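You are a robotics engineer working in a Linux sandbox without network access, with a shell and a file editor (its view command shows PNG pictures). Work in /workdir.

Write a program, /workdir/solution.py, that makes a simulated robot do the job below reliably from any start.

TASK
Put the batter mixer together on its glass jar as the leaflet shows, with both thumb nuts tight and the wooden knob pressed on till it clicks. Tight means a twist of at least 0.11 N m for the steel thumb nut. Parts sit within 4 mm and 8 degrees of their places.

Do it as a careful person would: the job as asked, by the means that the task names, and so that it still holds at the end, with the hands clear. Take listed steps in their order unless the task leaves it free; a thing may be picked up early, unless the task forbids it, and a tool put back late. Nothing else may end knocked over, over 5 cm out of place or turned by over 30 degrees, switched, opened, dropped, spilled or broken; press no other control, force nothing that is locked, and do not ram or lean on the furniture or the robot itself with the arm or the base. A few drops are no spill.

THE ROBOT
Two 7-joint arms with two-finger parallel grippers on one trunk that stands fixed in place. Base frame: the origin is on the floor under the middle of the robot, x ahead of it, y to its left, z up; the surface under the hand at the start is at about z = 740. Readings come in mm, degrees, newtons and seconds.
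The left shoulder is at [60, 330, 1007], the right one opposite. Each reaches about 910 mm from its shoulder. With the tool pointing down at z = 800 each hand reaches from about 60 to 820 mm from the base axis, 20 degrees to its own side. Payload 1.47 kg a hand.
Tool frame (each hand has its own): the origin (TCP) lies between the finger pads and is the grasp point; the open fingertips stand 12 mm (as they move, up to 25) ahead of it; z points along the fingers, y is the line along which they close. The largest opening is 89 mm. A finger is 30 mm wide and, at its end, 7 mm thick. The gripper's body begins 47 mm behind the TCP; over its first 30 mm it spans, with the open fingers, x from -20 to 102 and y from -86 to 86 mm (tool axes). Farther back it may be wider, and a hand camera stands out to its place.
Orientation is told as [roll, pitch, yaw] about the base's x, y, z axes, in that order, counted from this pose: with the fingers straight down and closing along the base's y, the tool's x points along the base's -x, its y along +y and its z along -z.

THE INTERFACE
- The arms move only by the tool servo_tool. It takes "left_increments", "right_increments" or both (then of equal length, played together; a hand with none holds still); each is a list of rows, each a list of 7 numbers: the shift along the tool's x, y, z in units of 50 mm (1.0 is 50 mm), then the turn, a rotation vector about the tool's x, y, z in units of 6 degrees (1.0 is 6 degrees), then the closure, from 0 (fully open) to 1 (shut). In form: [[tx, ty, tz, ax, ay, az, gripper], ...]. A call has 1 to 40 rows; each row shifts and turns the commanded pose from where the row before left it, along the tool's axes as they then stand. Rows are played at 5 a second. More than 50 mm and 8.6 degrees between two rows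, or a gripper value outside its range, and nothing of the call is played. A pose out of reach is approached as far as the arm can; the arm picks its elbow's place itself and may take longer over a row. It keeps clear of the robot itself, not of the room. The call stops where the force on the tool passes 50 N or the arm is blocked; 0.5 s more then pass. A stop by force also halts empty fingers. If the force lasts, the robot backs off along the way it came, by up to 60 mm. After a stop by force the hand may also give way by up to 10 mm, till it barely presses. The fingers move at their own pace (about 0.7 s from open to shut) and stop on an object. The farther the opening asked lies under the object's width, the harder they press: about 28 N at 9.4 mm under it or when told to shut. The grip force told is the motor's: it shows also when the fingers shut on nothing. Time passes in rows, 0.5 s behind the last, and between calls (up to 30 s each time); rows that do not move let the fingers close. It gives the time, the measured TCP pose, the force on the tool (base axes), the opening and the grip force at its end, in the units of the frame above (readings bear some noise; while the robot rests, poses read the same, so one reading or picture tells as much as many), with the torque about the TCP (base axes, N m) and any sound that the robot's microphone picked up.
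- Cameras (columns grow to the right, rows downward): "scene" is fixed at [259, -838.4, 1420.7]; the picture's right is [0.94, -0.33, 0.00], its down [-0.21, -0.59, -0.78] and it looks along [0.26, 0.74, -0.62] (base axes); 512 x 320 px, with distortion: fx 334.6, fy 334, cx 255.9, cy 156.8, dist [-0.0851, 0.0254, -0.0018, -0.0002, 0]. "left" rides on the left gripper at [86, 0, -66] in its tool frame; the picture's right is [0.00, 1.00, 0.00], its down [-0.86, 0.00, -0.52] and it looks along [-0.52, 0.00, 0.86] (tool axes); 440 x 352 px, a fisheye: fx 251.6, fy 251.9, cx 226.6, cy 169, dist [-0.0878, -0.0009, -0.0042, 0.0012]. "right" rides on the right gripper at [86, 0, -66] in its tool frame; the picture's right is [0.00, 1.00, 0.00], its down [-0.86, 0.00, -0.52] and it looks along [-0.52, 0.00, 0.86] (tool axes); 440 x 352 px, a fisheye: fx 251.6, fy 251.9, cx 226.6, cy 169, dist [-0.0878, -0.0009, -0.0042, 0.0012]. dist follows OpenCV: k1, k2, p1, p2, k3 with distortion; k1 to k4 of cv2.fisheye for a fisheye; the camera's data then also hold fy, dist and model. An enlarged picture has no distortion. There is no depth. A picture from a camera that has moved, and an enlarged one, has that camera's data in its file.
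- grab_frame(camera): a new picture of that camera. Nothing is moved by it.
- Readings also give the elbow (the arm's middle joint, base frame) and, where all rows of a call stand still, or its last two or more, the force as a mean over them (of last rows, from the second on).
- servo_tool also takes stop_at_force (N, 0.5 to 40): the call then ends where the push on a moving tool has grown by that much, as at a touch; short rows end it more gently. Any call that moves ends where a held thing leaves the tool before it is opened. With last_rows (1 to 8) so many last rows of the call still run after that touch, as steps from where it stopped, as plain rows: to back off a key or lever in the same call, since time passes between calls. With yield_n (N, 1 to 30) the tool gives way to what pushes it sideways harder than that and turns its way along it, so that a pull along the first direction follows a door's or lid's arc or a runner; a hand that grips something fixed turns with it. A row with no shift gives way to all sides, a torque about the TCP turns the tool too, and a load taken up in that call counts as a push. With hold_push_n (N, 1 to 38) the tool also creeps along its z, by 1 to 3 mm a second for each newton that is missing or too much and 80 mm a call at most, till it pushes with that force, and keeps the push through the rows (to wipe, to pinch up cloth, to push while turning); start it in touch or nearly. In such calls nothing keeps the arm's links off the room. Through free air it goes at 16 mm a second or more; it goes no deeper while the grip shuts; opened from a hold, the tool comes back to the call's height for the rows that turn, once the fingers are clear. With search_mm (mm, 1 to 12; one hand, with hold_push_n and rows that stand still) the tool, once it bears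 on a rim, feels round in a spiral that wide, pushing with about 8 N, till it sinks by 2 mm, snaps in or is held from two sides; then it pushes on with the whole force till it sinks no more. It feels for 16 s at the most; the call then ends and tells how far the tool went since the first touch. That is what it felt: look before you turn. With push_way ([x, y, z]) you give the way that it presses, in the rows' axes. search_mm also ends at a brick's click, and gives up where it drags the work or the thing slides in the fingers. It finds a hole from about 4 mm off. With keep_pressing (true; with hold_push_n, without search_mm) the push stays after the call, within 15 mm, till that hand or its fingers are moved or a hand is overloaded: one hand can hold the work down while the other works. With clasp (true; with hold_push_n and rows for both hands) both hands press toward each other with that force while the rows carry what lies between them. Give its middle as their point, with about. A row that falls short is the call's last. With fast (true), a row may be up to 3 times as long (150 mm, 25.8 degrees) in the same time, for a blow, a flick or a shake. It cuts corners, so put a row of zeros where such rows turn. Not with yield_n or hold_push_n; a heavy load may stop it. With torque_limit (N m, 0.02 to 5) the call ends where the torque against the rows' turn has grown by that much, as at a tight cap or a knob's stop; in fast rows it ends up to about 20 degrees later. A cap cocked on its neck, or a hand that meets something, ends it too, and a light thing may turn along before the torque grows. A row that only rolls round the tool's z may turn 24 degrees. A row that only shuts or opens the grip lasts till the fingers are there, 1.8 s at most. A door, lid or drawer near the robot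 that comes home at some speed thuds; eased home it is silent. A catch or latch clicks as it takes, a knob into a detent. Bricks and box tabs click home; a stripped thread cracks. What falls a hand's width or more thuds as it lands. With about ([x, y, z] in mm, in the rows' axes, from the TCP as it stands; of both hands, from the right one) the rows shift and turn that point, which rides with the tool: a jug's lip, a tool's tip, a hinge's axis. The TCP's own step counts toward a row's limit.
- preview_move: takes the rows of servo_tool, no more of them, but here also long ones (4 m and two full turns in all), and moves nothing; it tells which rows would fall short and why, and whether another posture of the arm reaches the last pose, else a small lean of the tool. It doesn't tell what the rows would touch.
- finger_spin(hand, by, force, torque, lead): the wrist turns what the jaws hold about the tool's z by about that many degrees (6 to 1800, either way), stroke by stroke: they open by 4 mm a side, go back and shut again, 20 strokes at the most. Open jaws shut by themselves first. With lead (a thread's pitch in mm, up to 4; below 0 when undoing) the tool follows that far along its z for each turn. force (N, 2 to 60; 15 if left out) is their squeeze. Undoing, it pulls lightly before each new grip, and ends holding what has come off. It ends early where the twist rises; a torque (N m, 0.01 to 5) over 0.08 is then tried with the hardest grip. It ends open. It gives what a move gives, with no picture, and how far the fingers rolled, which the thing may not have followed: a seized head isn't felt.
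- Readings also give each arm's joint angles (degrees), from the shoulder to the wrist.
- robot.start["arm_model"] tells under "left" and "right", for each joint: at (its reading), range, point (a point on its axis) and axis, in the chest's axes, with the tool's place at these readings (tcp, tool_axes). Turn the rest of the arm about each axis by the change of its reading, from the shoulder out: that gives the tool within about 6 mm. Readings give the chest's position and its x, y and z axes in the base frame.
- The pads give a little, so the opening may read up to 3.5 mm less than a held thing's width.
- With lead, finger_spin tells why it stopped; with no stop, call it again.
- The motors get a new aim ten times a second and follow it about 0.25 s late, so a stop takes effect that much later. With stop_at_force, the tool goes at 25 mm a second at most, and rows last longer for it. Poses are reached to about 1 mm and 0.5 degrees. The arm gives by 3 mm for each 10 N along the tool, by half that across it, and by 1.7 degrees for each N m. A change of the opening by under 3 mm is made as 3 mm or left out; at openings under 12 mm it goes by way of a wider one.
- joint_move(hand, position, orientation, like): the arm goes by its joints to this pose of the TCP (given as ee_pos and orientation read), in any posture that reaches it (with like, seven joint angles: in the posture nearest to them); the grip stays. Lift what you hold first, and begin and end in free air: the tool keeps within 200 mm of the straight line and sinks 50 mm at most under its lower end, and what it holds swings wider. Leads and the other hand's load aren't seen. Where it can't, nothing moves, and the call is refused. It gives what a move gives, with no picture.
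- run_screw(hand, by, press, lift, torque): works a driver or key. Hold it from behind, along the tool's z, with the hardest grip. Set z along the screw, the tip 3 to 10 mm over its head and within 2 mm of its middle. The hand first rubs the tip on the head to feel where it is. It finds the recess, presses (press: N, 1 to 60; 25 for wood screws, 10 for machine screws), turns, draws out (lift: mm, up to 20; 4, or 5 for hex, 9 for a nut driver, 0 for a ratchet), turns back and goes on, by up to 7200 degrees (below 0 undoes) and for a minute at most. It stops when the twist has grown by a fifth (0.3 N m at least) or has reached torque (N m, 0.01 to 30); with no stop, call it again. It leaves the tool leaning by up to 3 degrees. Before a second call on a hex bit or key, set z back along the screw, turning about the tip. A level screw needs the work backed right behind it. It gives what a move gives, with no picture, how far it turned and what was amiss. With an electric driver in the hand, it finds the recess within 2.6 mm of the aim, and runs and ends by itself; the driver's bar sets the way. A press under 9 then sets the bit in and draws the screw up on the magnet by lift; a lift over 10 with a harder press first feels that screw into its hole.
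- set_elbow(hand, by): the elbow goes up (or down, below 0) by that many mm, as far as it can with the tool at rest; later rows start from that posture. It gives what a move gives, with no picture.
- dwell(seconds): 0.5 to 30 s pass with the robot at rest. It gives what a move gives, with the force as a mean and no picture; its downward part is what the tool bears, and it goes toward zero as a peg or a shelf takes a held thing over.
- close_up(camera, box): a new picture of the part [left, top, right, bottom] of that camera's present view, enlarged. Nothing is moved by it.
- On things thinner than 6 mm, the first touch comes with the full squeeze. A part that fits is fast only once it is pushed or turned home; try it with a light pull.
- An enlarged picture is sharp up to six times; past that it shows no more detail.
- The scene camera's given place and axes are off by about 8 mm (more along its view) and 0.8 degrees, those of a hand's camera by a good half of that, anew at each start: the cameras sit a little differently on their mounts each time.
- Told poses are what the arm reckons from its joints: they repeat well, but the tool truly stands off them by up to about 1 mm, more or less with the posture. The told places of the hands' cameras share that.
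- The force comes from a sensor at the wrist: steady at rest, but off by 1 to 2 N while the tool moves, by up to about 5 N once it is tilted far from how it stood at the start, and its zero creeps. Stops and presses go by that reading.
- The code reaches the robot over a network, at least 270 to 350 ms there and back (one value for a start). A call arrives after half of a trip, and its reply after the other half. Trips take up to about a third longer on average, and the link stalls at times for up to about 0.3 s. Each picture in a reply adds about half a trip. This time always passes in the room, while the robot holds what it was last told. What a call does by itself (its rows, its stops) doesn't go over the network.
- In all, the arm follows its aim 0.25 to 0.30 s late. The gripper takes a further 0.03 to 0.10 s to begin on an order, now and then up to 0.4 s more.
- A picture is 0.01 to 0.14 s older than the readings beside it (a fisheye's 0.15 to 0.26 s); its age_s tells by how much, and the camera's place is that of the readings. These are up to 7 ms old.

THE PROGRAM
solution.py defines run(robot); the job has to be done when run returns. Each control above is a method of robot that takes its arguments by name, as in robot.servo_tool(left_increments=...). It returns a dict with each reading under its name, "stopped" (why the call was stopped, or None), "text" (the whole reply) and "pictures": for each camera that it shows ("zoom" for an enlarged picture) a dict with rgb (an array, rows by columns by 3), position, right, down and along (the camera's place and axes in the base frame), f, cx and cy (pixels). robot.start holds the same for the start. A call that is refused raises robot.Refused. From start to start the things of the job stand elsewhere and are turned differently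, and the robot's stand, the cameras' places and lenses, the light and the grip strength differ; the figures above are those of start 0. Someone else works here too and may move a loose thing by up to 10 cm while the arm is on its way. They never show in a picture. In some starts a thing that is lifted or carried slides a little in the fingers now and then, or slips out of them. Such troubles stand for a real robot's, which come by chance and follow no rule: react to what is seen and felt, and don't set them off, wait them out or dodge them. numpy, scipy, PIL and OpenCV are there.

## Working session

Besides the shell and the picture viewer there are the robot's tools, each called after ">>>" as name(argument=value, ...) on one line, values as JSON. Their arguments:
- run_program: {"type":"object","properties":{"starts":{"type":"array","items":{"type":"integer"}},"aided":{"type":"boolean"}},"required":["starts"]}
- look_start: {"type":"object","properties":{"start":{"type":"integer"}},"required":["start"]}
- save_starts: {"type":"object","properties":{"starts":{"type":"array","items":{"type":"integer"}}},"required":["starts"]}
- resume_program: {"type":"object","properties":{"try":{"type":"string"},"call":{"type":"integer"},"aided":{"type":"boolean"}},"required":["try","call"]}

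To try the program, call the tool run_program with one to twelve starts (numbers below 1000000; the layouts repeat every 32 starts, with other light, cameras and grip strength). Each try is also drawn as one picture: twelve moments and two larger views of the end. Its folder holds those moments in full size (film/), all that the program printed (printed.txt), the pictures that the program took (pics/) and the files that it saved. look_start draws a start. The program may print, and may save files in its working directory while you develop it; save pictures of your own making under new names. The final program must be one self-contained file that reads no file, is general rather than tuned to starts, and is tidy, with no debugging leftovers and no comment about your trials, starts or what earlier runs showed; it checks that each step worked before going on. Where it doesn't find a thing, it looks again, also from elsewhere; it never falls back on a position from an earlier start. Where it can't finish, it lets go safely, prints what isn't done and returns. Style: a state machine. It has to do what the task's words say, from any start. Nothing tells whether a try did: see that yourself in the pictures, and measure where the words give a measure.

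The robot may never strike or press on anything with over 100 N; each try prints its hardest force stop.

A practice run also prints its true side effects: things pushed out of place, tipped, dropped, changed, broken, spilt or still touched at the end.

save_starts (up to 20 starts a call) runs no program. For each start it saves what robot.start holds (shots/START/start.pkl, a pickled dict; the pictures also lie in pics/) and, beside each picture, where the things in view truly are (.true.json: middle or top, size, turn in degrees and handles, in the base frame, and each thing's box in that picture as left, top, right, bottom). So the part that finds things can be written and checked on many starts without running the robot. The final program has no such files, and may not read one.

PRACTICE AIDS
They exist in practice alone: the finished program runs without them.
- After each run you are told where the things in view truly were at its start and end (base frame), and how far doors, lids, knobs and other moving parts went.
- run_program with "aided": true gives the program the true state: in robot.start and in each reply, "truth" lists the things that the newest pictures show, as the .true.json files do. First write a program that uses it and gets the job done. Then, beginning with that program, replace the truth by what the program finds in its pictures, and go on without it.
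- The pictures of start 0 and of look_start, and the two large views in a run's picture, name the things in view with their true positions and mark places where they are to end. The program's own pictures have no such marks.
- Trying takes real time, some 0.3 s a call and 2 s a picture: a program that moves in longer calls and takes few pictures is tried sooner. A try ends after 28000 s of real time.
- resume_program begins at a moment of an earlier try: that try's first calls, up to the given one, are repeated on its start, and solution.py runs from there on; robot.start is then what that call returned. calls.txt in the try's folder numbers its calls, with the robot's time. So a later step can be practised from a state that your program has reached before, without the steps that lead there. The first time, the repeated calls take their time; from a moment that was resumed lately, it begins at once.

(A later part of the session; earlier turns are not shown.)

```bash
cd /workdir; cat src/45_arm.py
```

```text
# ---------------------------------------------------------------- one arm

TOOL_AT_REST = np.diag([-1.0, 1.0, -1.0])
JOINT_MARGIN, LEAST_SLACK, SHARED_ROOM, TOUCH = 8, 8, 40, 5


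class Refusal(Trouble):
    """The robot would not take a call."""


class Link:
    """The robot and its latest readings."""

    def __init__(self, robot):
        self.robot, self.reply, self.picture, self.sounds = robot, dict(robot.start), None, ""

    def call(self, control, **arguments):
        try:
            reply = getattr(self.robot, control)(**arguments)
        except self.robot.Refused as refusal:
            raise Refusal(f"{control} was refused: {refusal}") from refusal
        self.reply.update(reply)
        self.picture = reply["pictures"].get("zoom")
        self.sounds += f" {reply['heard']}" if "heard" in reply else ""
        return reply["stopped"]


class Arm:
    """Moves one hand clear of the things in the world, and looks with its camera."""

    def __init__(self, link, name, world, dice):
        start = link.reply
        self.link, self.name, self.world, self.dice = link, name, world, dice
        self.chain = Chain(start["arm_model"][name], pose(start["chest position"], np.array(start["chest axes"]).T))
        self.lens, self.correction, self.zeros = start["pictures"][name], np.eye(4), np.zeros(7)
        self.mount = inv(self.tool) @ camera_pose(self.lens)
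        self.home = pose([400, 1.7 * self.chain.shoulder[1], 1100], downward(0))
        self.aim, self.closure = self.tool, 0.0
        self.held, self.grip, self.width = None, None, 0.0
        self.postures, self.shunned = {}, []

    def read(self, key):
        return np.array(self.link.reply[f"{self.name}_{key}"], float)

    @property
    def joints(self):
        return self.read("joint angles")

    @property
    def tool(self):
        """Where the tool is: its told pose, corrected for the zeros of the joints."""
        R = Rotation.from_euler("xyz", self.read("orientation"), degrees=True).as_matrix()
        return bend(self.chain.forward(self.joints)[1:], self.zeros) @ pose(self.read("ee_pos"), R @ TOOL_AT_REST)

    @property
    def gap(self):
        return float(self.read("finger_gap"))

    def load(self, T):
        """Points of the held part, with the tool at T."""
        return np.zeros((0, 3)) if self.held is None else apply(T @ self.grip, self.held.kind.cloud[::3])

    # -- what can be reached

    def posture(self, T):
        """The easiest posture that reaches T, or None."""
        if self.chain.slack(T) < LEAST_SLACK:
            return None
        key = (*np.round(T[:3, 3] / 8), *np.round(T[:3, :3].ravel() * 12))
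        if key not in self.postures:
            found = [q for q in self.chain.postures(T) if self.within_limits(q, JOINT_MARGIN + 6)]
            self.postures[key] = min(found, key=lambda q: self.chain.strain(q)[0], default=None)
        return self.postures[key]

    def within_limits(self, q, margin):
        return (q > self.chain.low + margin).all() and (q < self.chain.high - margin).all()

    def forearm_room(self, obstacles, q):
        forearm = self.chain.links(q)[1]
        things = min(obstacles.from_points(forearm[:, :3]), self.world.headroom(forearm[:, :3]).min()) - 60
        return min(things, clearance(forearm, obstacles.robot) + SHARED_ROOM)

    def effort(self, obstacles, T):
        """How hard T is for the arm; infinite if it is out of reach."""
        q, room = self.posture(T), clearance(apply(T, hand(40).points), obstacles.robot)
        if q is None or room < 0 or self.forearm_room(obstacles, q) < 10:
            return np.inf
        failures = sum(norm(S[:3, 3] - T[:3, 3]) < 120 and turn_between(S, T) < 12 for S in self.shunned)
        return self.chain.strain(q)[0] + max(0, 45 - self.chain.slack(T)) / 15 + max(0, 25 - room) / 3 + 10 * failures

    def elbow_room(self, T, other, S):
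        """Least distance between this arm at T and the other at S, hand against hand aside."""
        mine, theirs = np.vstack(self.chain.links(self.posture(T))), np.vstack(other.chain.links(other.posture(S)))
        return min(clearance(mine, theirs) + SHARED_ROOM,
                   clearance(apply(T, hand(40).points), theirs), clearance(apply(S, hand(40).points), mine))

    def room(self, obstacles, T):
        """Least distance of the hand at T, and of what it holds, from anything."""
        load, gap = self.load(T), self.gap
        return min(obstacles.from_hand(T, gap), obstacles.under_hand(T, gap),
                   obstacles.from_points(load), self.world.headroom(load).min(initial=30),
                   clearance(apply(T, hand(gap).points), obstacles.robot))

    def follow(self, obstacles, q, way, margin):
        """Posture in which straight moves through some poses end, or None if they are not free."""
        for A, B in zip(way, way[1:]):
            need = min(margin, self.room(obstacles, way[0]), self.room(obstacles, way[-1])) - 1
            for T in between(A, B, int(max(norm(B[:3, 3] - A[:3, 3]) / 15, turn_between(A, B) / 6)) + 1):
                q = self.chain.descend(T, q, relax=False)
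                if q is None or not self.within_limits(q, JOINT_MARGIN):
                    return None
                if self.room(obstacles, T) < need or self.forearm_room(obstacles, q) < 0:
                    return None
        return q

    def can_swing(self, obstacles, q, end, margin):
        """Whether the way by the joints between two postures is free."""
        postures = np.linspace(q, end, 30)
        rooms = [min(self.room(obstacles, self.chain.forward(q)[0]), self.forearm_room(obstacles, q) + 20) for q in postures]
        return min(rooms) >= min(margin + 8, rooms[0], rooms[-1]) - 1

    def raised(self, T, extra):
        """T, lifted till the hand and its load are well over everything that stands on the table."""
        lowest = np.vstack([apply(T, hand(self.gap).points), self.load(T)])[:, 2].min()
        T = shifted(T, Z * max(0, self.world.top() + 55 + extra - lowest))
        for _ in range(6):
            if self.chain.slack(T) < 3 * LEAST_SLACK:
                T = shifted(T, 15 * unit((self.chain.shoulder - T[:3, 3]) * [1, 1, 0]))
        return T

    def ways_up(self, T):
        """Ways from T to a pose over everything: straight up, or first back along the fingers."""
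        return [[T, S, self.raised(S, extra)] for extra in (0, 90) for S in (T, T @ pose([0, 0, -60]))]

    def route(self, T, by_joints):
        """The legs of a free way to T, each a pose and, if it is gone by the joints, a posture."""
        obstacles, here, q, best = Obstacles(self.world, self), self.tool, self.joints, self.posture(T)
        if best is None:
            raise Blocked(f"the {self.name} arm does not reach there")

        def straight(start, way):
            end = None if by_joints else self.follow(obstacles, start, way, margin)
            return end is not None and self.chain.strain(end)[0] < self.chain.strain(best)[0] + 0.5

        for margin in (12, 6, 2):
            if straight(q, [here, T]):
                return [(T, None)]
            exits = [(way[1:], self.follow(obstacles, q, way, margin)) for way in self.ways_up(here)] + [([here], q)]
            entries = [(way[::-1], self.chain.descend(way[-1], best)) for way in self.ways_up(T)]
            exits = [(way, end) for way, end in exits if end is not None]
            entries = [(way, start) for way, start in entries
                       if start is not None and self.follow(obstacles, start, way, margin) is not None]
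            for (out, q_up), (down, q_over) in itertools.product(exits, entries):
                crossing = self.follow(obstacles, q_up, [out[-1], down[0]], margin)
                if crossing is not None and straight(crossing, down):
                    return [(S, None) for S in out + down]
                if self.can_swing(obstacles, q_up, q_over, margin):
                    return [(S, None) for S in out] + [(down[0], q_over)] + [(S, None) for S in down[1:]]
        raise Blocked(f"no free way for the {self.name} arm")

    # -- moves

    def call(self, control, **arguments):
        """Work a control of this arm, and see that it has not lost what it holds."""
        stopped = self.link.call(control, **arguments)
        if self.held is not None and self.gap < 1.5:
            name, self.held, self.aim = self.held.kind.name, None, self.tool
            raise Lost(f"the {name} slipped out of the fingers")
        return stopped

    def go(self, T, gap=None):
        """Take the hand to T through free air; empty jaws are first set to a gap."""
        if self.held is None and gap is not None and abs(self.gap - gap) > 3:
            self.jaws(gap)
        try:
            if not any(all(self.leg(S, q) for S, q in self.route(T, by_joints)) for by_joints in (False, True)):
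                raise Blocked(f"the {self.name} hand did not get where it was sent")
        except Blocked:
            self.shunned.append(T)
            raise

    def leg(self, T, q):
        """Go to T, straight or into a posture. Gives whether the hand got there."""
        if q is None and norm(T[:3, 3] - self.aim[:3, 3]) < 1 and turn_between(T, self.aim) < 0.4:
            return True
        stopped = self.line(T) if q is None else self.swing(T, q)
        self.aim = self.tool
        if stopped:
            raise Lost(f"the {self.name} hand met something on its way")
        return norm(self.aim[:3, 3] - T[:3, 3]) < 10 and turn_between(self.aim, T) < 4

    def swing(self, T, q):
        """Go to T by the joints. If the robot will not, lead the tool along the same way."""
        angles = Rotation.from_matrix(T[:3, :3] @ TOOL_AT_REST).as_euler("xyz", degrees=True)
        try:
            return self.call("joint_move", hand=self.name, position=T[:3, 3].tolist(), orientation=angles.tolist(),
                             like=q.tolist())
        except Refusal:
            way = [self.chain.forward(step)[0] for step in np.linspace(self.joints, q, 7)[1:-1]]
            return any(self.line(S) for S in (*way, T))

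    def line(self, *targets, step=25.0, rest=1, **options):
        """Move the commanded pose straight to each target in turn. Gives the reason if the move was stopped."""
        poses = [self.aim]
        for T in targets:
            count = max(norm(T[:3, 3] - poses[-1][:3, 3]) / step, turn_between(poses[-1], T) / min(7, 1 + step / 2))
            poses += between(poses[-1], T, min(int(count) + 1, 41 - rest - len(poses)))
        moves = [inv(A) @ B for A, B in zip(poses, poses[1:])] + [np.eye(4)] * rest
        rows = [[*(move[:3, 3] / 50), *(rotvec(move[:3, :3]) / 6), self.closure] for move in moves]
        stopped = self.call("servo_tool", **{f"{self.name}_increments": np.round(rows, 7).tolist()}, **options)
        self.aim = self.tool if stopped else poses[-1]
        return stopped

    def settle(self, T):
        """Bring the hand, which is near T, right onto it. Gives the offset of the commanded pose."""
        for _ in range(3):
            if norm(T[:3, 3] - self.tool[:3, 3]) > 0.25 or turn_between(T, self.tool) > 0.15:
                self.line(T @ inv(self.tool) @ self.aim, step=4, rest=2)
        return self.aim @ inv(self.tool)

    def lower(self, T):
        """Lower the hand gently to T, or till it touches something. Gives how far over T it is then."""
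        if self.aim[2, 3] - T[2, 3] < 50 or not self.line(shifted(T, 25 * Z), step=4, rest=0, stop_at_force=TOUCH):
            self.line(T, step=1.5, stop_at_force=TOUCH)
        return self.tool[2, 3] - T[2, 3]

    def sink(self, T, near):
        """Lower the hand to within `near` of T; wherever it lands on a rim, try again close by."""
        if self.lower(T) < near:
            return True
        for shift in np.vstack([ring(0.8, 0, n=6), ring(1.6, 0, n=8, phase=20)]):
            lift = self.tool[2, 3] - T[2, 3] + 2.5
            self.line(shifted(self.aim, 2.5 * Z), shifted(T, shift + lift * Z), step=1.5)
            if self.lower(shifted(T, shift)) < near:
                return True
        return False

    def bear_down(self, T, force, enough=lambda: False):
        """Lower the hand onto what is at T and press on it, up to that force. Gives the force reached."""
        free, pressed = self.read("force")[2], 0.0
        self.lower(T)
        while pressed < force and self.aim[2, 3] > T[2, 3] - 1.2 * force - 5 and not enough():
            if self.line(shifted(self.aim, -min(3, 0.6 + (force - pressed) / 5) * Z), step=1, rest=2):
                break
            pressed = self.read("force")[2] - free
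        return pressed

    @contextlib.contextmanager
    def leaning(self, T, force):
        """Keep the shut fingers pressed down on what is at T; they come and go along their own length."""
        hover = shifted(T, 15 * Z)
        self.go(hover @ pose([0, 0, -70]), 0)
        try:
            self.line(hover, step=6, stop_at_force=2 * TOUCH)
            if self.bear_down(self.settle(shifted(T, 8 * Z)) @ T, force) < force or abs(self.tool[2, 3] - T[2, 3]) > 7:
                raise Trouble(f"the {self.name} fingers did not come to rest on the mixer")
            yield
        finally:
            self.line(hover, hover @ pose([0, 0, -70]), step=6)

    def jaws(self, gap):
        self.closure = float(np.clip(1 - gap / FULL_GAP, 0, 1))
        self.link.call("servo_tool", **{f"{self.name}_increments": [[0.0] * 6 + [self.closure]]})

    def spin(self, degrees, torque):
        """Screw what is between the jaws on or off. Gives whether the twist reached that torque."""
        stopped = self.call("finger_spin", hand=self.name, by=degrees, lead=float(np.copysign(THREAD_PITCH, degrees)),
                            torque=torque)
        self.aim, self.closure = self.tool, 1 - self.gap / FULL_GAP
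        return "torque asked for" in (stopped or "")

    # -- looking

    def look(self, point, radius, unscreened=()):
        """Enlarged picture of the ball round a point. Things that are not to count as in the way may be named."""
        local = apply(inv(self.tool @ self.mount @ self.correction), point)
        flat = local[:2] / local[2]
        half = radius / local[2] * np.sqrt(1 + flat ** 2)
        rim = lens_project(self.lens, np.array([[*(flat + half * s), 1] for s in ((-1, 0), (0, -1), (1, 0), (0, 1))]))
        size = np.array(self.lens["rgb"].shape[1::-1])
        low, high = np.clip(rim.min(0), 0, size - 20), np.clip(rim.max(0), 20, size)
        self.link.call("close_up", camera=self.name, box=[*low.tolist(), *high.tolist()])
        screens = [(thing.kind.shape, thing.T) for thing in self.world.built.values() if thing not in unscreened]
        for arm in self.world.arms:
            screens += finger_screens(arm.tool, arm.gap)
            if arm.held not in (None, *unscreened):
                screens.append((arm.held.kind.shape, arm.tool @ arm.grip))
        return View(self.link.picture, self.name, self.tool @ self.mount, self.correction, screens)

    def tour(self, point, radius, count, variety=0.0):
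        """Go to so many places from which a thing shows from different sides, and yield at each."""
        if self.held is None and self.gap < FULL_GAP - 3:
            self.jaws(FULL_GAP)
        obstacles, earlier = Obstacles(self.world, self), []
        sight = turn(Y, 0 if self.held is None else 22) @ self.mount[:3, 2]
        for i in range(count):
            distance = 150 + 1.3 * radius + 90 * variety * (i % 2)
            options = []
            for side, tilt in itertools.product(range(0, 360, 30), (-32, -20, 0, 20, 32)):
                R = downward(side, angle(sight, Z) + tilt)
                way, T = R @ sight, pose(point - R @ (distance * sight + self.mount[:3, 3]), R)
                back = next((d for d in range(0, 161, 20) if self.room(obstacles, shifted(T, -d * way)) > 20), None)
                if back is None:
                    continue
                T = shifted(T, -back * way)
                clear = obstacles.from_points(point - np.outer(np.arange(radius + 30, distance, 10), way))
                cost = back / 50 + max(0, 25 - clear) / 6 + turn_between(self.aim, T) / 90 + abs(abs(tilt) - 20) / 40
                cost += max(0, 45 - min([angle(way, w) for w, _ in earlier], default=45)) / 6
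                cost += variety * max(0, 70 - min([turn_between(T, S) for _, S in earlier], default=70)) / 10
                options.append((cost + 0.6 * self.dice.random(), way, T))
            options.sort(key=first)
            reachable = ((cost + self.effort(obstacles, T), way, T) for cost, way, T in options)
            best = itertools.islice((option for option in reachable if option[0] < np.inf), 5)
            for _, way, T in sorted(best, key=first):
                with contextlib.suppress(Blocked):
                    self.go(T)
                    break
            else:
                raise Trouble(f"the {self.name} camera gets no view")
            earlier.append((way, T))
            yield
```

```bash
cd /workdir; sed -n 1,300p src/70_job.py
```

```text
# ---------------------------------------------------------------- the job

class Step:
    """One step of the leaflet: a part goes on the point `at` of the part named `on`.

    height: where it ends over the jar's foot. rise: from how far above that it is lowered.
    spins: the turns at which it fits. over: other parts that it passes over. socket: its point that goes on.
    travel: the last of the way, which it has to be screwed or pressed.
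    """

    def __init__(self, label, kind, on, at, height, rise, spins, over=(), socket=(0, 0), travel=0):
        self.label, self.kind, self.on, self.at, self.height, self.rise = label, kind, on, at, height, rise
        self.spins, self.over, self.socket, self.travel = spins, over, socket, travel


DECK = JAR_HEIGHT + PLATE_TOP
STEPS = [
    *[Step(f"beater {i + 1}", "beater", "jar", (*at, SOCKET_TOP), SOCKET_FLOOR, 114, QUARTERS)
      for i, at in enumerate(SHAFTS)],
    Step("plate", "plate", "jar", (0, 0, JAR_HEIGHT), JAR_HEIGHT, 40, (0,), ("beater 1", "beater 2")),
    *[Step(f"brass gear {i + 1}", "brass gear", f"beater {i + 1}", (0, 0, BEATER_LENGTH - 6), DECK, 28, QUARTERS)
      for i in range(2)],
    Step("red gear", "red gear", "plate", (*AXLE, AXLE_TOP), DECK, 32, QUARTERS),
    Step("bridge", "bridge", "plate", (*AXLE, STUD_TOP), JAR_HEIGHT + SPACER_TOP, 51, (0, 180)),
    *[Step(f"thumb nut {i + 1}", "thumb nut", "plate", (*at, STUD_TOP), JAR_HEIGHT + SPACER_TOP + BRIDGE_THICK, 24,
           range(0, 360, 30), travel=7) for i, at in enumerate(POSTS)],
    Step("crank", "crank", "red gear", (0, 0, RED_TOP - 3), DECK + HUB_TOP, 26, QUARTERS, socket=(-CRANK_ARM, 0)),
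    Step("knob", "knob", "crank", (CRANK_ARM, 0, CRANK_PIN_TOP), DECK + HUB_TOP + CRANK_THICK, 26, range(0, 360, 15),
         travel=12),
]
TILES = {"left": (500, 250, 0), "right": (-500, -250)}
SURVEY_SHIFTS = ((0, 0), (-70, 90), (20, -90))
SMALL_TURNS = attitudes([0], 1, (0, -4, 4, -8, 8))
GOOD_FIT, FAIR_FIT, MOST_TROUBLES = 0.42, 0.3, 10
TIGHT, TIGHT_UNHELD, STEADYING, HARDEST_PUSH = 0.2, 0.16, 10, 40


class Job:
    """The state machine. Each state is a method that returns the next one."""

    def __init__(self, robot):
        self.link, self.world, dice = Link(robot), World(), np.random.default_rng(0)
        self.arms = self.world.arms = [Arm(self.link, name, self.world, dice) for name in ("left", "right")]
        self.todo, self.troubles = list(STEPS), 0
        self.surveys, self.calibrated, self.refuted = 0, set(), []
        self.part = self.arm = self.grasp = self.opening = self.onward = None
        self.fastened, self.doubts = None, 0

    def run(self):
        state = self.survey
        while state is not None:
            state = self.advance(state)

    def advance(self, state):
        try:
            return state()
        except Trouble as trouble:
            return self.recover(trouble)

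    @property
    def step(self):
        return self.todo[0]

    def use(self, arm):
        """Get the other arm out of the way."""
        for other in self.arms:
            if other is not arm and norm(other.tool[:3, 3] - other.home[:3, 3]) > 10:
                other.go(other.home)
        return arm

    def nearest_arm(self, thing):
        return min(self.arms, key=lambda arm: norm((thing.core - arm.chain.shoulder)[:2]))

    # -- finding things

    def survey(self):
        """Photograph the whole table and take stock of what lies on it."""
        shift, views = SURVEY_SHIFTS[self.surveys % len(SURVEY_SHIFTS)], {}
        self.surveys += 1
        for arm in self.arms:
            self.use(arm)
            for row, y in enumerate(TILES[arm.name]):
                for x in (265, 515, 765)[::1 - 2 * (row % 2)]:
                    eye = np.array([np.clip(x + shift[0], 400, 600), np.clip(y + shift[1], -450, 450), 1160.0])
                    R = downward(0, 16 + np.degrees(np.arctan2(x - eye[0], 400)))
                    arm.go(pose(eye - R @ arm.mount[:3, 3], R), FULL_GAP)
                    views[x, y] = arm.look(np.array([x, y, self.world.table + 20]), 155)
        self.take_stock(Survey(views, self.world.table))
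        return self.calibrate

    def likeliest(self, survey, kind, allowed, count):
        """The best few spots for a kind of part. A spot that has proved empty before counts for less."""
        spots = list(itertools.islice(survey.spots(kind, allowed), count + 4))
        if kind.radius < 25:
            spots = [survey.examine(kind, spot) for spot in spots]
        spots = [(score * 0.6 ** sum(name == kind.name and norm(xy - at) < 15 for name, at in self.refuted), xy, R)
                 for score, xy, R in spots]
        best = []
        for spot in sorted(spots, key=first, reverse=True):
            if all(norm(spot[1] - other[1]) > 15 for other in best):
                best.append(spot)
        return best[:count]

    def take_stock(self, survey):
        world, xy = self.world, map_xy()
        allowed = (np.abs(xy[..., 0] - 520) < 280) & (np.abs(xy[..., 1]) < 450)
        if len(world.built) < 2:
            _, at, R = self.likeliest(survey, kit()["jar"], allowed, 1)[0]
            world.built["jar"] = Thing(kit()["jar"], pose([*at, world.table + BOARD_THICK], R), SURVEY_DOUBT)
        if world.board is None:
            world.board = survey.board(world.built["jar"].core)
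            world.set_leaflet(survey.leaflet(world.board))
        allowed = (world.inside_board(xy) > -160) & ((xy - world.board[:2, 3]) @ world.board[:2, 0] > -230)
        if len(world.sheet):
            allowed &= ~footprint(np.vstack([world.sheet, world.sheet + [400, 0, 0]]), 8)
        allowed &= ~footprint(world.built["jar"].cloud, 4)
        wanted = collections.Counter([step.kind for step in self.todo] + ["stand"] * 2)
        wanted.subtract(arm.held.kind.name for arm in self.arms if arm.held is not None)
        world.loose = [thing for thing in world.loose if thing.kind.name == "rails"]
        for name, kind in kit().items():
            for score, at, R in self.likeliest(survey, kind, allowed, wanted[name]) if wanted[name] > 0 else ():
                if score > (0.5 if name == "stand" else 0.15):
                    world.loose.append(Thing(kind, world.resting(kind, at, R), SURVEY_DOUBT))
                    allowed &= ~footprint(world.loose[-1].cloud, 6)

    def calibrate(self):
        """Find out how each arm's camera and joints are off their told places, from a flat part seen from all sides."""
        for arm in self.arms:
            if arm.name in self.calibrated:
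                continue
            flat = [thing for thing in self.world.loose if thing.kind.name in ("plate", "bridge")]
            if not flat:
                raise Lost("neither the plate nor the bridge was found")
            thing = min(flat, key=lambda thing: norm((thing.core - arm.chain.shoulder)[:2]))
            kind, sightings = thing.kind, []
            for _ in self.use(arm).tour(thing.core, kind.radius, 10, variety=1.0):
                view = arm.look(thing.core, kind.radius + 20)
                score, T = recognise([view], kind, thing.core, (18, 18, 0))
                if score > GOOD_FIT:
                    sightings.append((view, arm.chain.forward(arm.joints)[1:], T))
            if len(sightings) < 7:
                self.refute(thing)
            correction, zeros, T, stray = calibrate(kind, sightings)
            if stray > 1.2 or agreement([view for view, _, _ in sightings], kind.shape, T) < GOOD_FIT:
                raise Lost(f"the {arm.name} camera's views of the {kind.name} do not agree")
            arm.correction, arm.zeros = correction, zeros
            arm.aim = arm.tool
            self.calibrated.add(arm.name)
            self.measured(thing, T)
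        return self.choose

    def refute(self, thing):
        self.refuted.append((thing.kind.name, thing.core[:2]))
        raise Lost(f"the {thing.kind.name} is not where it seemed to be")

    def measured(self, thing, T):
        """Take note of a loose part's pose from a close look."""
        if thing.kind.name == "knob":
            T = pose(T[:3, 3], frame(T[:3, 2], Z if abs(T[2, 2]) < 0.99 else X))
        thing.T, thing.doubt = T, 0.0
        on_rails = thing.kind.name == "bridge" and T[2, 3] - self.world.support(T[:3, 3]) > 5
        if on_rails and all(other.kind.name != "rails" for other in self.world.loose):
            self.world.loose.append(Thing(kit()["rails"], T))

    def choose(self):
        """Decide what to work on."""
        if not self.todo:
            return self.finish
        for arm in self.arms:
            if arm.held is not None:
                self.arm, self.part = arm, arm.held
                return self.onward
        if self.step.label in self.world.built:
            return self.check
        parts = [thing for thing in self.world.loose if thing.kind.name == self.step.kind]
        if not parts:
            raise Lost(f"no {self.step.kind} was found")
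        self.part = parts[0] if self.part not in parts else self.part
        return self.find

    def find(self):
        """Measure the part, and the things close beside it, from two sides."""
        part, arm = self.part, self.use(self.nearest_arm(self.part))
        tree = cKDTree(part.cloud)
        views = {thing: [] for thing in self.world.loose
                 if thing is part or thing.doubt and tree.query(thing.cloud)[0].min() < 35}
        for _ in arm.tour(part.core, part.kind.radius, 2):
            for thing in views:
                views[thing].append(arm.look(thing.core, thing.kind.radius + 18))
        for thing in views:
            score, T = identify(views[thing], thing.kind, thing.core)
            if score > GOOD_FIT:
                self.measured(thing, T)
            elif thing is part:
                self.refute(part)
        return self.plan

    def inspect(self, arm, labels):
        """Measure the mixer as far as it is built, and some of its parts closely. Gives how well each of them shows."""
        built = self.world.built
        base = built.get("plate", built["jar"])
        bridged = all(step.label != "bridge" for step in self.todo)
        kind, body = (kit()["bridged plate"], (base, built["bridge"])) if bridged else (base.kind, (base,))
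        close, wide = {label: [] for label in labels if built[label] is not base}, []
        for _ in self.use(arm).tour(apply(built["jar"].T, [0, 0, DECK if "plate" in built else 70]), 80, 2):
            wide.append(arm.look(apply(base.T, [0, 0, 10 if "plate" in built else 60]), 88, body))
            for label in close:
                close[label].append(arm.look(*self.showing(built[label]), [built[label]]))
        score, T = seek(wide, kind, Prior(base.T, (5, 5, 2, 0.5, 0.5, 5)), SMALL_TURNS)
        if score < 1.3 * GOOD_FIT or base.doubt:
            score, T = max((score, T), recognise(wide, kind, base.core, (14, 14, 3)), key=first)
        if score < GOOD_FIT:
            raise Lost(f"the {base.kind.name} is not where it was")
        move, scores = T @ inv(base.T), dict.fromkeys(labels, score)
        for thing in built.values():
            thing.T, thing.doubt = move @ thing.T, 0.0
        for label, views in close.items():
            scores[label], T = self.locate(views, label)
            built[label].T = T if scores[label] > FAIR_FIT else built[label].T
        return scores

    def locate(self, views, label):
        """(agreement, pose) of a part of the mixer that is about in its place."""
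        part, step = self.world.built[label], next(step for step in STEPS if step.label == label)
        goal = min(self.goals(step), key=lambda goal: turn_between(goal, part.T))
        T = pose(goal[:3, 3] + step.travel / 2 * Z, turn(Z, bearing(part.T[:3, 0])))
        if part.kind.name == "beater" and "plate" not in self.world.built:
            leans = [turn(heading(side), lean) for lean in (1.2, 2.4) for side in range(0, 360, 45)]
            return track(views, part.kind, Prior(T, (0.7, 0.7, 1, 3, 3, 10)), 1.5, leans)
        if part.kind.name == "beater":
            return track(views, part.kind, Prior(T, (0.7, 0.7, 1, 0.3, 0.3, 10)), 2, SMALL_TURNS)
        depth = 4 + step.travel / 2
        return seek(views, part.kind, Prior(T, (1.5, 1.5, depth, 2, 2, 10)), SMALL_TURNS, (3, 3, depth))

    def showing(self, thing):
        """Middle and radius of what shows of a part of the mixer."""
        if thing.kind.name == "beater" and "plate" in self.world.built:
            return apply(thing.T, [0, 0, BEATER_LENGTH - 8]), 20
        return thing.core, thing.kind.radius + 8

    # -- planning

    def goals(self, step):
        """The poses at which the step's part may end."""
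        anchor = self.world.built[step.on].T
        place = [*apply(anchor, step.at)[:2], self.world.built["jar"].T[2, 3] + step.height]
        goals = [pose(place, turn(Z, bearing(anchor[:3, 0]) + spin)) @ pose([*-np.array(step.socket), 0])
                 for spin in step.spins]
        if step.kind == "crank":
            return [min(goals, key=lambda goal: goal[:3, 0] @ self.world.built["plate"].T[:3, 1])]
        return goals

    def fitting(self, arm, obstacles, grip, width):
        """(cost, pose) of the tool for fitting the part with this grip."""
        options = [(0, goal @ inv(grip)) for goal in self.goals(self.step)]
        return best_landing(arm, obstacles, options, width, self.step.rise)

    def parking(self, arm, obstacles, spots, grip, width):
        """(cost, pose) of the tool for laying the part down with this grip."""
        return best_landing(arm, obstacles, rest_options(self.world, spots, self.part.kind, grip, width), width, 30)

    def shaft_grasp(self, arm):
        """(cost, grasp) with which an arm can stand a beater in its socket."""
        obstacles = Obstacles(self.world, None, self.part)
        grasps = [grasp for grasp in shaft_hold().usable(self.goals(self.step)[0], self.world, True) if grasp.T[1, 1] > 0.9]
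        return min(((grasp.cost + self.fitting(arm, obstacles, inv(grasp.T), grasp.width)[0], grasp)
                    for grasp in grasps), key=first)

    def other(self, arm):
        return self.arms[1 - self.arms.index(arm)]

    def plan(self):
        """Choose the arm and the grasp. A part that no grasp takes to its place is first laid down elsewhere."""
        part, world = self.part, self.world
        obstacles = Obstacles(world, None, part)
        if part.kind.name == "beater":
            shafts = {arm: self.shaft_grasp(self.other(arm)) for arm in self.arms}
            plan, self.onward = plan_pick(world, self.arms, part, lambda arm, grasp: shafts[arm][0] + min(
                map(first, passes(inv(grasp.T), grasp.width, shafts[arm][1])), default=np.inf), False), self.hand_over
        else:
            plan, self.onward = plan_pick(world, self.arms, part, lambda arm, grasp: self.fitting(
                arm, obstacles, inv(grasp.T), grasp.width)[0], True), self.fit
        if plan is None:
            spots = world.free_spots(part.kind.radius, 3)
            plan, self.onward = plan_pick(world, self.arms, part, lambda arm, grasp: self.parking(
                arm, obstacles, spots, inv(grasp.T), grasp.width)[0], False), self.park
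        if plan is None:
            self.part = None
            world.loose.append(world.loose.pop(world.loose.index(part)))
            raise Trouble(f"no grasp reaches the {part.kind.name}")
        _, self.arm, self.grasp, self.opening = plan
        return self.pick

    # -- handling

    def take(self, arm, grasp, spread):
        """From just before the part: look once more, slide the open jaws over it and shut them."""
        part = self.part
        view = arm.look(part.core, part.kind.radius + 10, [part])
        score, T = seek([view], part.kind, Prior(part.T, spread, pose(part.core)), [np.eye(3)], 2 * np.array(spread[:3]))
```

```bash
cd /workdir; sed -n 301,560p src/70_job.py
```

```text
        if score < 0.8 * GOOD_FIT:
            raise Lost(f"the {part.kind.name} has been moved")
        part.T = T
        offset = arm.settle(T @ grasp.T @ pose([0, 0, 10 - APPROACH]))
        if arm.line(offset @ T @ grasp.T, step=3, stop_at_force=6) and norm((inv(arm.tool) @ T @ grasp.T)[:3, 3]) > 2:
            arm.line(arm.tool @ pose([0, 0, -APPROACH]), step=10)
            raise Lost(f"the fingers met something beside the {part.kind.name}")
        arm.jaws(0)
        if not -5 < arm.gap - grasp.width < 3:
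            arm.jaws(max(grasp.width, arm.gap) + 2 * SPARE)
            arm.line(arm.tool @ pose([0, 0, -APPROACH]), step=10)
            raise Trouble(f"the jaws did not get hold of the {part.kind.name}")
        slip = (inv(arm.tool) @ T @ grasp.T)[:3, 3] * [1, 0, 1]
        arm.held, arm.grip, arm.width = part, pose(slip) @ inv(grasp.T), grasp.width

    def check_grip(self, arm):
        """Measure how the part sits in the jaws. One that cannot be made out there is to be laid down."""
        kind, expected = arm.held.kind, arm.tool @ arm.grip
        view = arm.look(apply(expected, kind.core), kind.radius + 14, [arm.held])
        score, T = track_held(view, kind, expected, arm.tool @ pose([0, 0, tip_length(arm.gap) - 6]))
        if score < FAIR_FIT:
            self.onward = self.park
            raise Trouble(f"the {kind.name} does not sit in the jaws as it should")
        arm.grip = inv(arm.tool) @ T

    def pick(self):
        arm, grasp, part = self.use(self.arm), self.grasp, self.part
        arm.go(part.T @ grasp.T @ pose([0, 0, -APPROACH]), self.opening)
        self.take(arm, grasp, (2, 2, 0.5, 1, 1, 2))
        self.world.loose.remove(part)
        arm.line(shifted(arm.aim, 45 * Z), step=8)
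        self.check_grip(arm)
        return self.onward

    def meeting(self, giver, taker):
        """Pose of the beater, and the taker's grasp on it, at which it can pass from hand to hand."""
        obstacles, options, found = Obstacles(self.world, None), [], []
        side = bearing(taker.chain.shoulder - giver.chain.shoulder)
        grasps = passes(giver.grip, giver.gap, self.shaft_grasp(taker)[1])
        places = [(cost / 3 + (z - 900) / 60, [*spot, z]) for cost, spot in self.world.free_spots(60, 3)
                  for z in (900, 960, 1040)]
        for (cost, place), swing, tilt, (cramp, grasp) in itertools.product(places, (0, -30, 30), (35, 50), grasps):
            axis = turn(Z, side + swing) @ turn(Y, tilt) @ Z
            R = frame(axis, -Z) @ frame(Z, giver.grip[2, :3]).T
            options.append((cost + abs(swing) / 40 + cramp, pose(place - R @ [0, 0, 80], R), grasp))
        for cost, T, grasp in sorted(options, key=first):
            hands = ((giver, T @ inv(giver.grip)), (taker, T @ grasp.T))
            if len(found) < 20 and all(arm.room(obstacles, S) > 25 for arm, S in hands):
                cost += sum(arm.effort(obstacles, S @ pose([0, 0, -back])) for arm, S in hands for back in (0, 60)) / 2
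                if cost < np.inf and giver.elbow_room(hands[0][1], *hands[1]) > 20:
                    found.append((cost + giver.dice.random(), T, grasp))
        if not found:
            self.onward = self.park
            raise Trouble("the hands find no place to meet")
        return min(found, key=first)[1:]

    def hand_over(self):
        """Pass the beater to the other hand, which takes it by the end of its shaft."""
        giver, taker, part = self.arm, self.other(self.arm), self.part
        T, grasp = self.meeting(giver, taker)
        self.use(giver).go(T @ inv(giver.grip))
        self.check_grip(giver)
        part.T = giver.tool @ giver.grip
        taker.go(part.T @ grasp.T @ pose([0, 0, -APPROACH]), 24)
        self.take(taker, grasp, (1.5, 1.5, 1.5, 1, 1, 1))
        giver.held, self.arm, self.onward = None, taker, self.fit
        giver.jaws(giver.gap + 22)
        giver.line(giver.aim @ pose([0, 0, -70]), step=10)
        self.check_grip(self.use(taker))
        return self.fit

    def release(self, arm):
        part, arm.held = arm.held, None
        part.T = arm.tool @ arm.grip
        arm.jaws(max(arm.gap + 2 * RELEASE_SPARE, 15))
        arm.line(arm.aim @ pose([0, 0, -APPROACH]), step=6)

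    def park(self):
        """Lay the part down on the board, where it can be taken again."""
        arm, part = self.use(self.arm), self.part
        spots = self.world.free_spots(part.kind.radius, 3)
        _, T = self.parking(arm, Obstacles(self.world, None), spots, arm.grip, arm.width)
        if T is None:
            raise Trouble(f"there is no room to lay the {part.kind.name} down")
        arm.go(shifted(T, 40 * Z))
        arm.lower(T)
        self.release(arm)
        part.doubt = SURVEY_DOUBT
        self.world.loose.insert(0, part)
        return self.find

    def way_in(self, goal):
        """The poses through which the part is lowered to a goal, from the hover on."""
        step, seat = self.step, shifted(goal, -1.2 * Z)
        if step.kind != "plate":
            return [shifted(goal, step.rise * Z), seat]
        tips = np.array([apply(self.world.built[label].T, [0, 0, BEATER_LENGTH - 3]) for label in step.over])
        R = turn(Z, bearing(tips[1] - tips[0]))
        threaded = pose([*(tips.mean(0) - R @ [*np.mean(SHAFTS, axis=0), 0])[:2], goal[2, 3]], R)
        return [shifted(threaded, step.rise * Z), shifted(threaded, 17 * Z), shifted(goal, 14 * Z), seat]

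    def fit(self):
        """Put the part in its place."""
        arm, step = self.arm, self.step
        self.inspect(arm, (step.on, *step.over))
        _, T = self.fitting(arm, Obstacles(self.world, None), arm.grip, arm.width)
        if T is None:
            self.onward = self.park
            return self.park
        hover, *way = self.way_in(T @ arm.grip)
        arm.go(hover @ inv(arm.grip))
        self.check_grip(arm)
        hover, *way = [T @ inv(arm.grip) for T in (hover, *way)]
        offset, self.link.sounds = arm.settle(shifted(hover, -4 * Z)), ""
        if not all(arm.sink(offset @ T, 3.5 + step.travel) for T in way):
            arm.line(shifted(arm.aim, (hover[2, 3] - arm.aim[2, 3]) * Z), step=6)
            raise Trouble(f"the {step.kind} does not go on")
        self.world.built[step.label], self.fastened, self.doubts = self.part, None, 0
        self.release(arm)
        return self.check

    def from_above(self, point, gap, leans=(0,)):
        """(cost, arm, pose) of each arm that can bring its fingertips down on a point of the mixer, the best first."""
        obstacles, best = Obstacles(self.world, None, self.part), []
        for arm in self.arms:
            options = []
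            for side, lean in itertools.product(range(0, 360, 45), leans):
                R = downward(side, lean)
                T = pose(point - R[:, 2] * tip_length(gap), R)
                options.append((arm.effort(obstacles, T) + lean / 4 + arm.dice.random() / 2, arm, T))
            best.append(min(options, key=first))
        if min(best, key=first)[0] == np.inf:
            raise Trouble(f"no hand reaches the {self.step.kind} from above")
        return sorted((option for option in best if option[0] < np.inf), key=first)

    def steadying(self, arm, turning):
        """(cost, pose) at which shut fingers lie on the far stud, clear of the other hand turning at a pose."""
        obstacles, options = Obstacles(self.world, None), []
        stud = apply(self.world.built["plate"].T, [-self.step.at[0], self.step.at[1], STUD_TOP + 1])
        swept = np.vstack([apply(turning @ pose(R=turn(Z, spin)), hand(NUT_WIDTH + 16).points) for spin in range(0, 360, 15)])
        for swing, roll in itertools.product(range(-60, 61, 15), (-90, 0, 90)):
            R = downward(bearing(turning[:3, 3] - stud) + swing, 84)
            T = pose(stud + R @ [PAD_HALF, 0, 10 - tip_length(0)], R @ turn(Z, roll))
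            apart = hand(0).distance(apply(inv(T), swept)).min()
            if apart > 15 and obstacles.from_hand(shifted(T, 8 * Z), 0) > 4:
                cost = sum(arm.effort(obstacles, T @ pose([0, 0, -back])) for back in (0, 70)) / 2
                if cost < np.inf and arm.elbow_room(T, self.other(arm), turning) > 25:
                    options.append((cost + max(0, 30 - apart) / 5 + arm.dice.random(), T))
        return min(options, key=first, default=(np.inf, None))

    def tighten(self):
        """Screw the nut down with one hand, while the other, if it gets there, keeps the mixer from turning."""
        gap, plans = NUT_WIDTH + 2 * SPARE, []
        for cost, arm, T in self.from_above(apply(self.part.T, [0, 0, NUT_COLLAR]), gap):
            effort, rest = self.steadying(self.other(arm), T)
            plans += [(cost + effort + 5 * self.troubles, arm, T, rest), (cost + 15, arm, T, None)]
        _, self.arm, T, rest = min(plans, key=first)
        self.use(self.arm).go(shifted(T, APPROACH * Z), gap)
        with contextlib.nullcontext() if rest is None else self.other(self.arm).leaning(rest, STEADYING):
            try:
                self.screw_down(self.arm, self.part, gap, TIGHT_UNHELD if rest is None else TIGHT)
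            finally:
                self.arm.line(shifted(self.arm.aim, (T[2, 3] + APPROACH - self.arm.aim[2, 3]) * Z), step=6)
        return self.check

    def screw_down(self, arm, nut, gap, torque):
        """Turn the nut till it is down on the bridge and takes the twist, centring the jaws on it between runs."""
        seat, self.fastened = self.goals(self.step)[0][2, 3], False
        for _ in range(10):
            T = pose(nut.T[:3, 3] + (NUT_COLLAR + tip_length(gap)) * Z, downward(bearing(arm.tool[:3, 0])))
            if arm.tool[2, 3] > T[2, 3] + 10 and arm.lower(arm.settle(shifted(T, 16 * Z)) @ T) > 5:
                raise Trouble("the open jaws do not go over the thumb nut")
            arm.settle(T)
            tight = arm.spin(780, torque)
            expected = Prior(shifted(nut.T, max(seat - nut.T[2, 3], -2 * THREAD_PITCH) * Z), (1, 1, 2, 2, 2, 20))
            view = arm.look(nut.core, nut.kind.radius + 10, [nut])
            score, nut.T = seek([view], nut.kind, expected, attitudes([0], 1, nut.kind.spins))
            if score < GOOD_FIT:
                raise Trouble("the thumb nut does not show between the fingers")
            if tight and nut.T[2, 3] > seat + 2:
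                arm.spin(-180, 2 * torque)
                raise Trouble("the thumb nut sticks before it is down")
            if tight:
                self.fastened = True
                return
        raise Trouble("the thumb nut does not come tight")

    def clicked(self):
        return "snap" in self.link.sounds or "click" in self.link.sounds

    def press(self):
        """Push the knob onto its pin with the shut fingers, till it clicks."""
        _, self.arm, T = self.from_above(apply(self.part.T, [0, 0, KNOB_HEIGHT]), 0, (0, 10, 20))[0]
        arm = self.use(self.arm)
        arm.go(shifted(T, 25 * Z), 0)
        offset = arm.settle(shifted(T, 8 * Z))
        arm.bear_down(offset @ T, HARDEST_PUSH, self.clicked)
        self.part.T = shifted(self.part.T, min(0, arm.tool[2, 3] - T[2, 3]) * Z)
        arm.line(shifted(offset @ T, APPROACH * Z), step=4)
        self.fastened = self.clicked()
        if not self.fastened:
            raise Trouble("the knob has not clicked")
        return self.check

    def misfit(self, step):
        """How far a part of the mixer is from its place: sideways, upwards and in degrees."""
        part = self.world.built[step.label]
        goal = min(self.goals(step), key=lambda goal: turn_between(goal, part.T))
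        off = part.core - apply(goal, part.kind.core)
        return norm(off[:2]), off[2], angle(part.T[:3, 2], Z) if step.travel else turn_between(goal, part.T)

    def check(self):
        """See that the part sits in its place. If it twice does not, it counts as loose and is fitted anew."""
        step, self.part = self.step, self.world.built[self.step.label]
        score = self.inspect(self.arm, (step.label,))[step.label]
        aside, above, askew = self.misfit(step)
        if score < FAIR_FIT or aside > 3.5 or above > 2.5 + step.travel or askew > 7:
            self.doubts += 1
            if self.doubts > 1 and self.fastened is None:
                self.part.doubt = SURVEY_DOUBT
                self.world.loose.insert(0, self.world.built.pop(step.label))
            raise Trouble(f"the {step.kind} does not sit right")
        if step.travel and (above > 3 or not self.fastened):
            return self.press if step.kind == "knob" else self.tighten
        print(f"{step.label}: in place")
        self.todo.pop(0)
        self.troubles = 0
        return self.choose

    # -- endings

    def recover(self, trouble):
        print(f"{self.step.label if self.todo else 'end'}: {trouble}")
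        self.troubles += 1
        if self.troubles > MOST_TROUBLES:
            return self.finish
        return self.survey if isinstance(trouble, Lost) or len(self.calibrated) < 2 else self.choose

    def set_down(self):
        """Lower the held part onto whatever is under it, and let go."""
        self.arm.lower(shifted(self.arm.aim, -self.world.headroom(self.arm.load(self.arm.aim)).min() * Z))
        self.release(self.arm)

    def finish(self):
        """Lay down what is still held, take the hands away and tell how the job stands."""
        for arm, lay_down in itertools.product(self.arms, (self.park, self.set_down)):
            if arm.held is not None:
                self.arm, self.part = arm, arm.held
                with contextlib.suppress(Trouble):
                    lay_down()
        for arm in self.arms:
            with contextlib.suppress(Trouble):
                arm.go(arm.home)
        print("Not done: " + ", ".join(step.label for step in self.todo) if self.todo else "The mixer is put together.")


def run(robot):
    Job(robot).run()
```

```bash
cd /workdir; ls runs | tail -20; cat dev/l.sh; cat build.sh
```

```text
028_start0
029_start0
030_start1
030_start10
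030_start11
030_start2
030_start3
030_start4
030_start6
030_start7
031_start2
032_start11
033_start12
033_start13
033_start14
033_start15
033_start16
033_start20
033_start23
033_start5
#!/bin/bash
# dev/l.sh RUN [tail lines]
d=/workdir/runs/$1; [ -d $d ] || d=$(ls -d /workdir/runs/$1* | tail -1)
grep -v -E "joint_move.*stop=None|calibrate [lr]|stop_at_force.*stop=None ..$" $d/log.txt | sed -E "s/stopped in row ([0-9]+) \((left|right) hand\): the force on the tool changed by as much as was asked.*/touch row \1/; s/servo_tool //; s/'stop_at_force'/saf/; s/ +/ /g; s/\[ /[/g" | cut -c1-${3:-210} | tail -${2:-60}
#!/bin/bash
# ./build.sh '{"stop":"plate"}'  -> dev build;  ./build.sh final -> clean build
cd /workdir
if [ "$1" = final ]; then cat src/*.py > solution.py; else echo "${1:-{\}}" > dev/cfg.json; cat src/*.py dev/debug.py > solution.py; fi
python3 -m py_compile solution.py && rm -rf __pycache__ && wc -l solution.py
```

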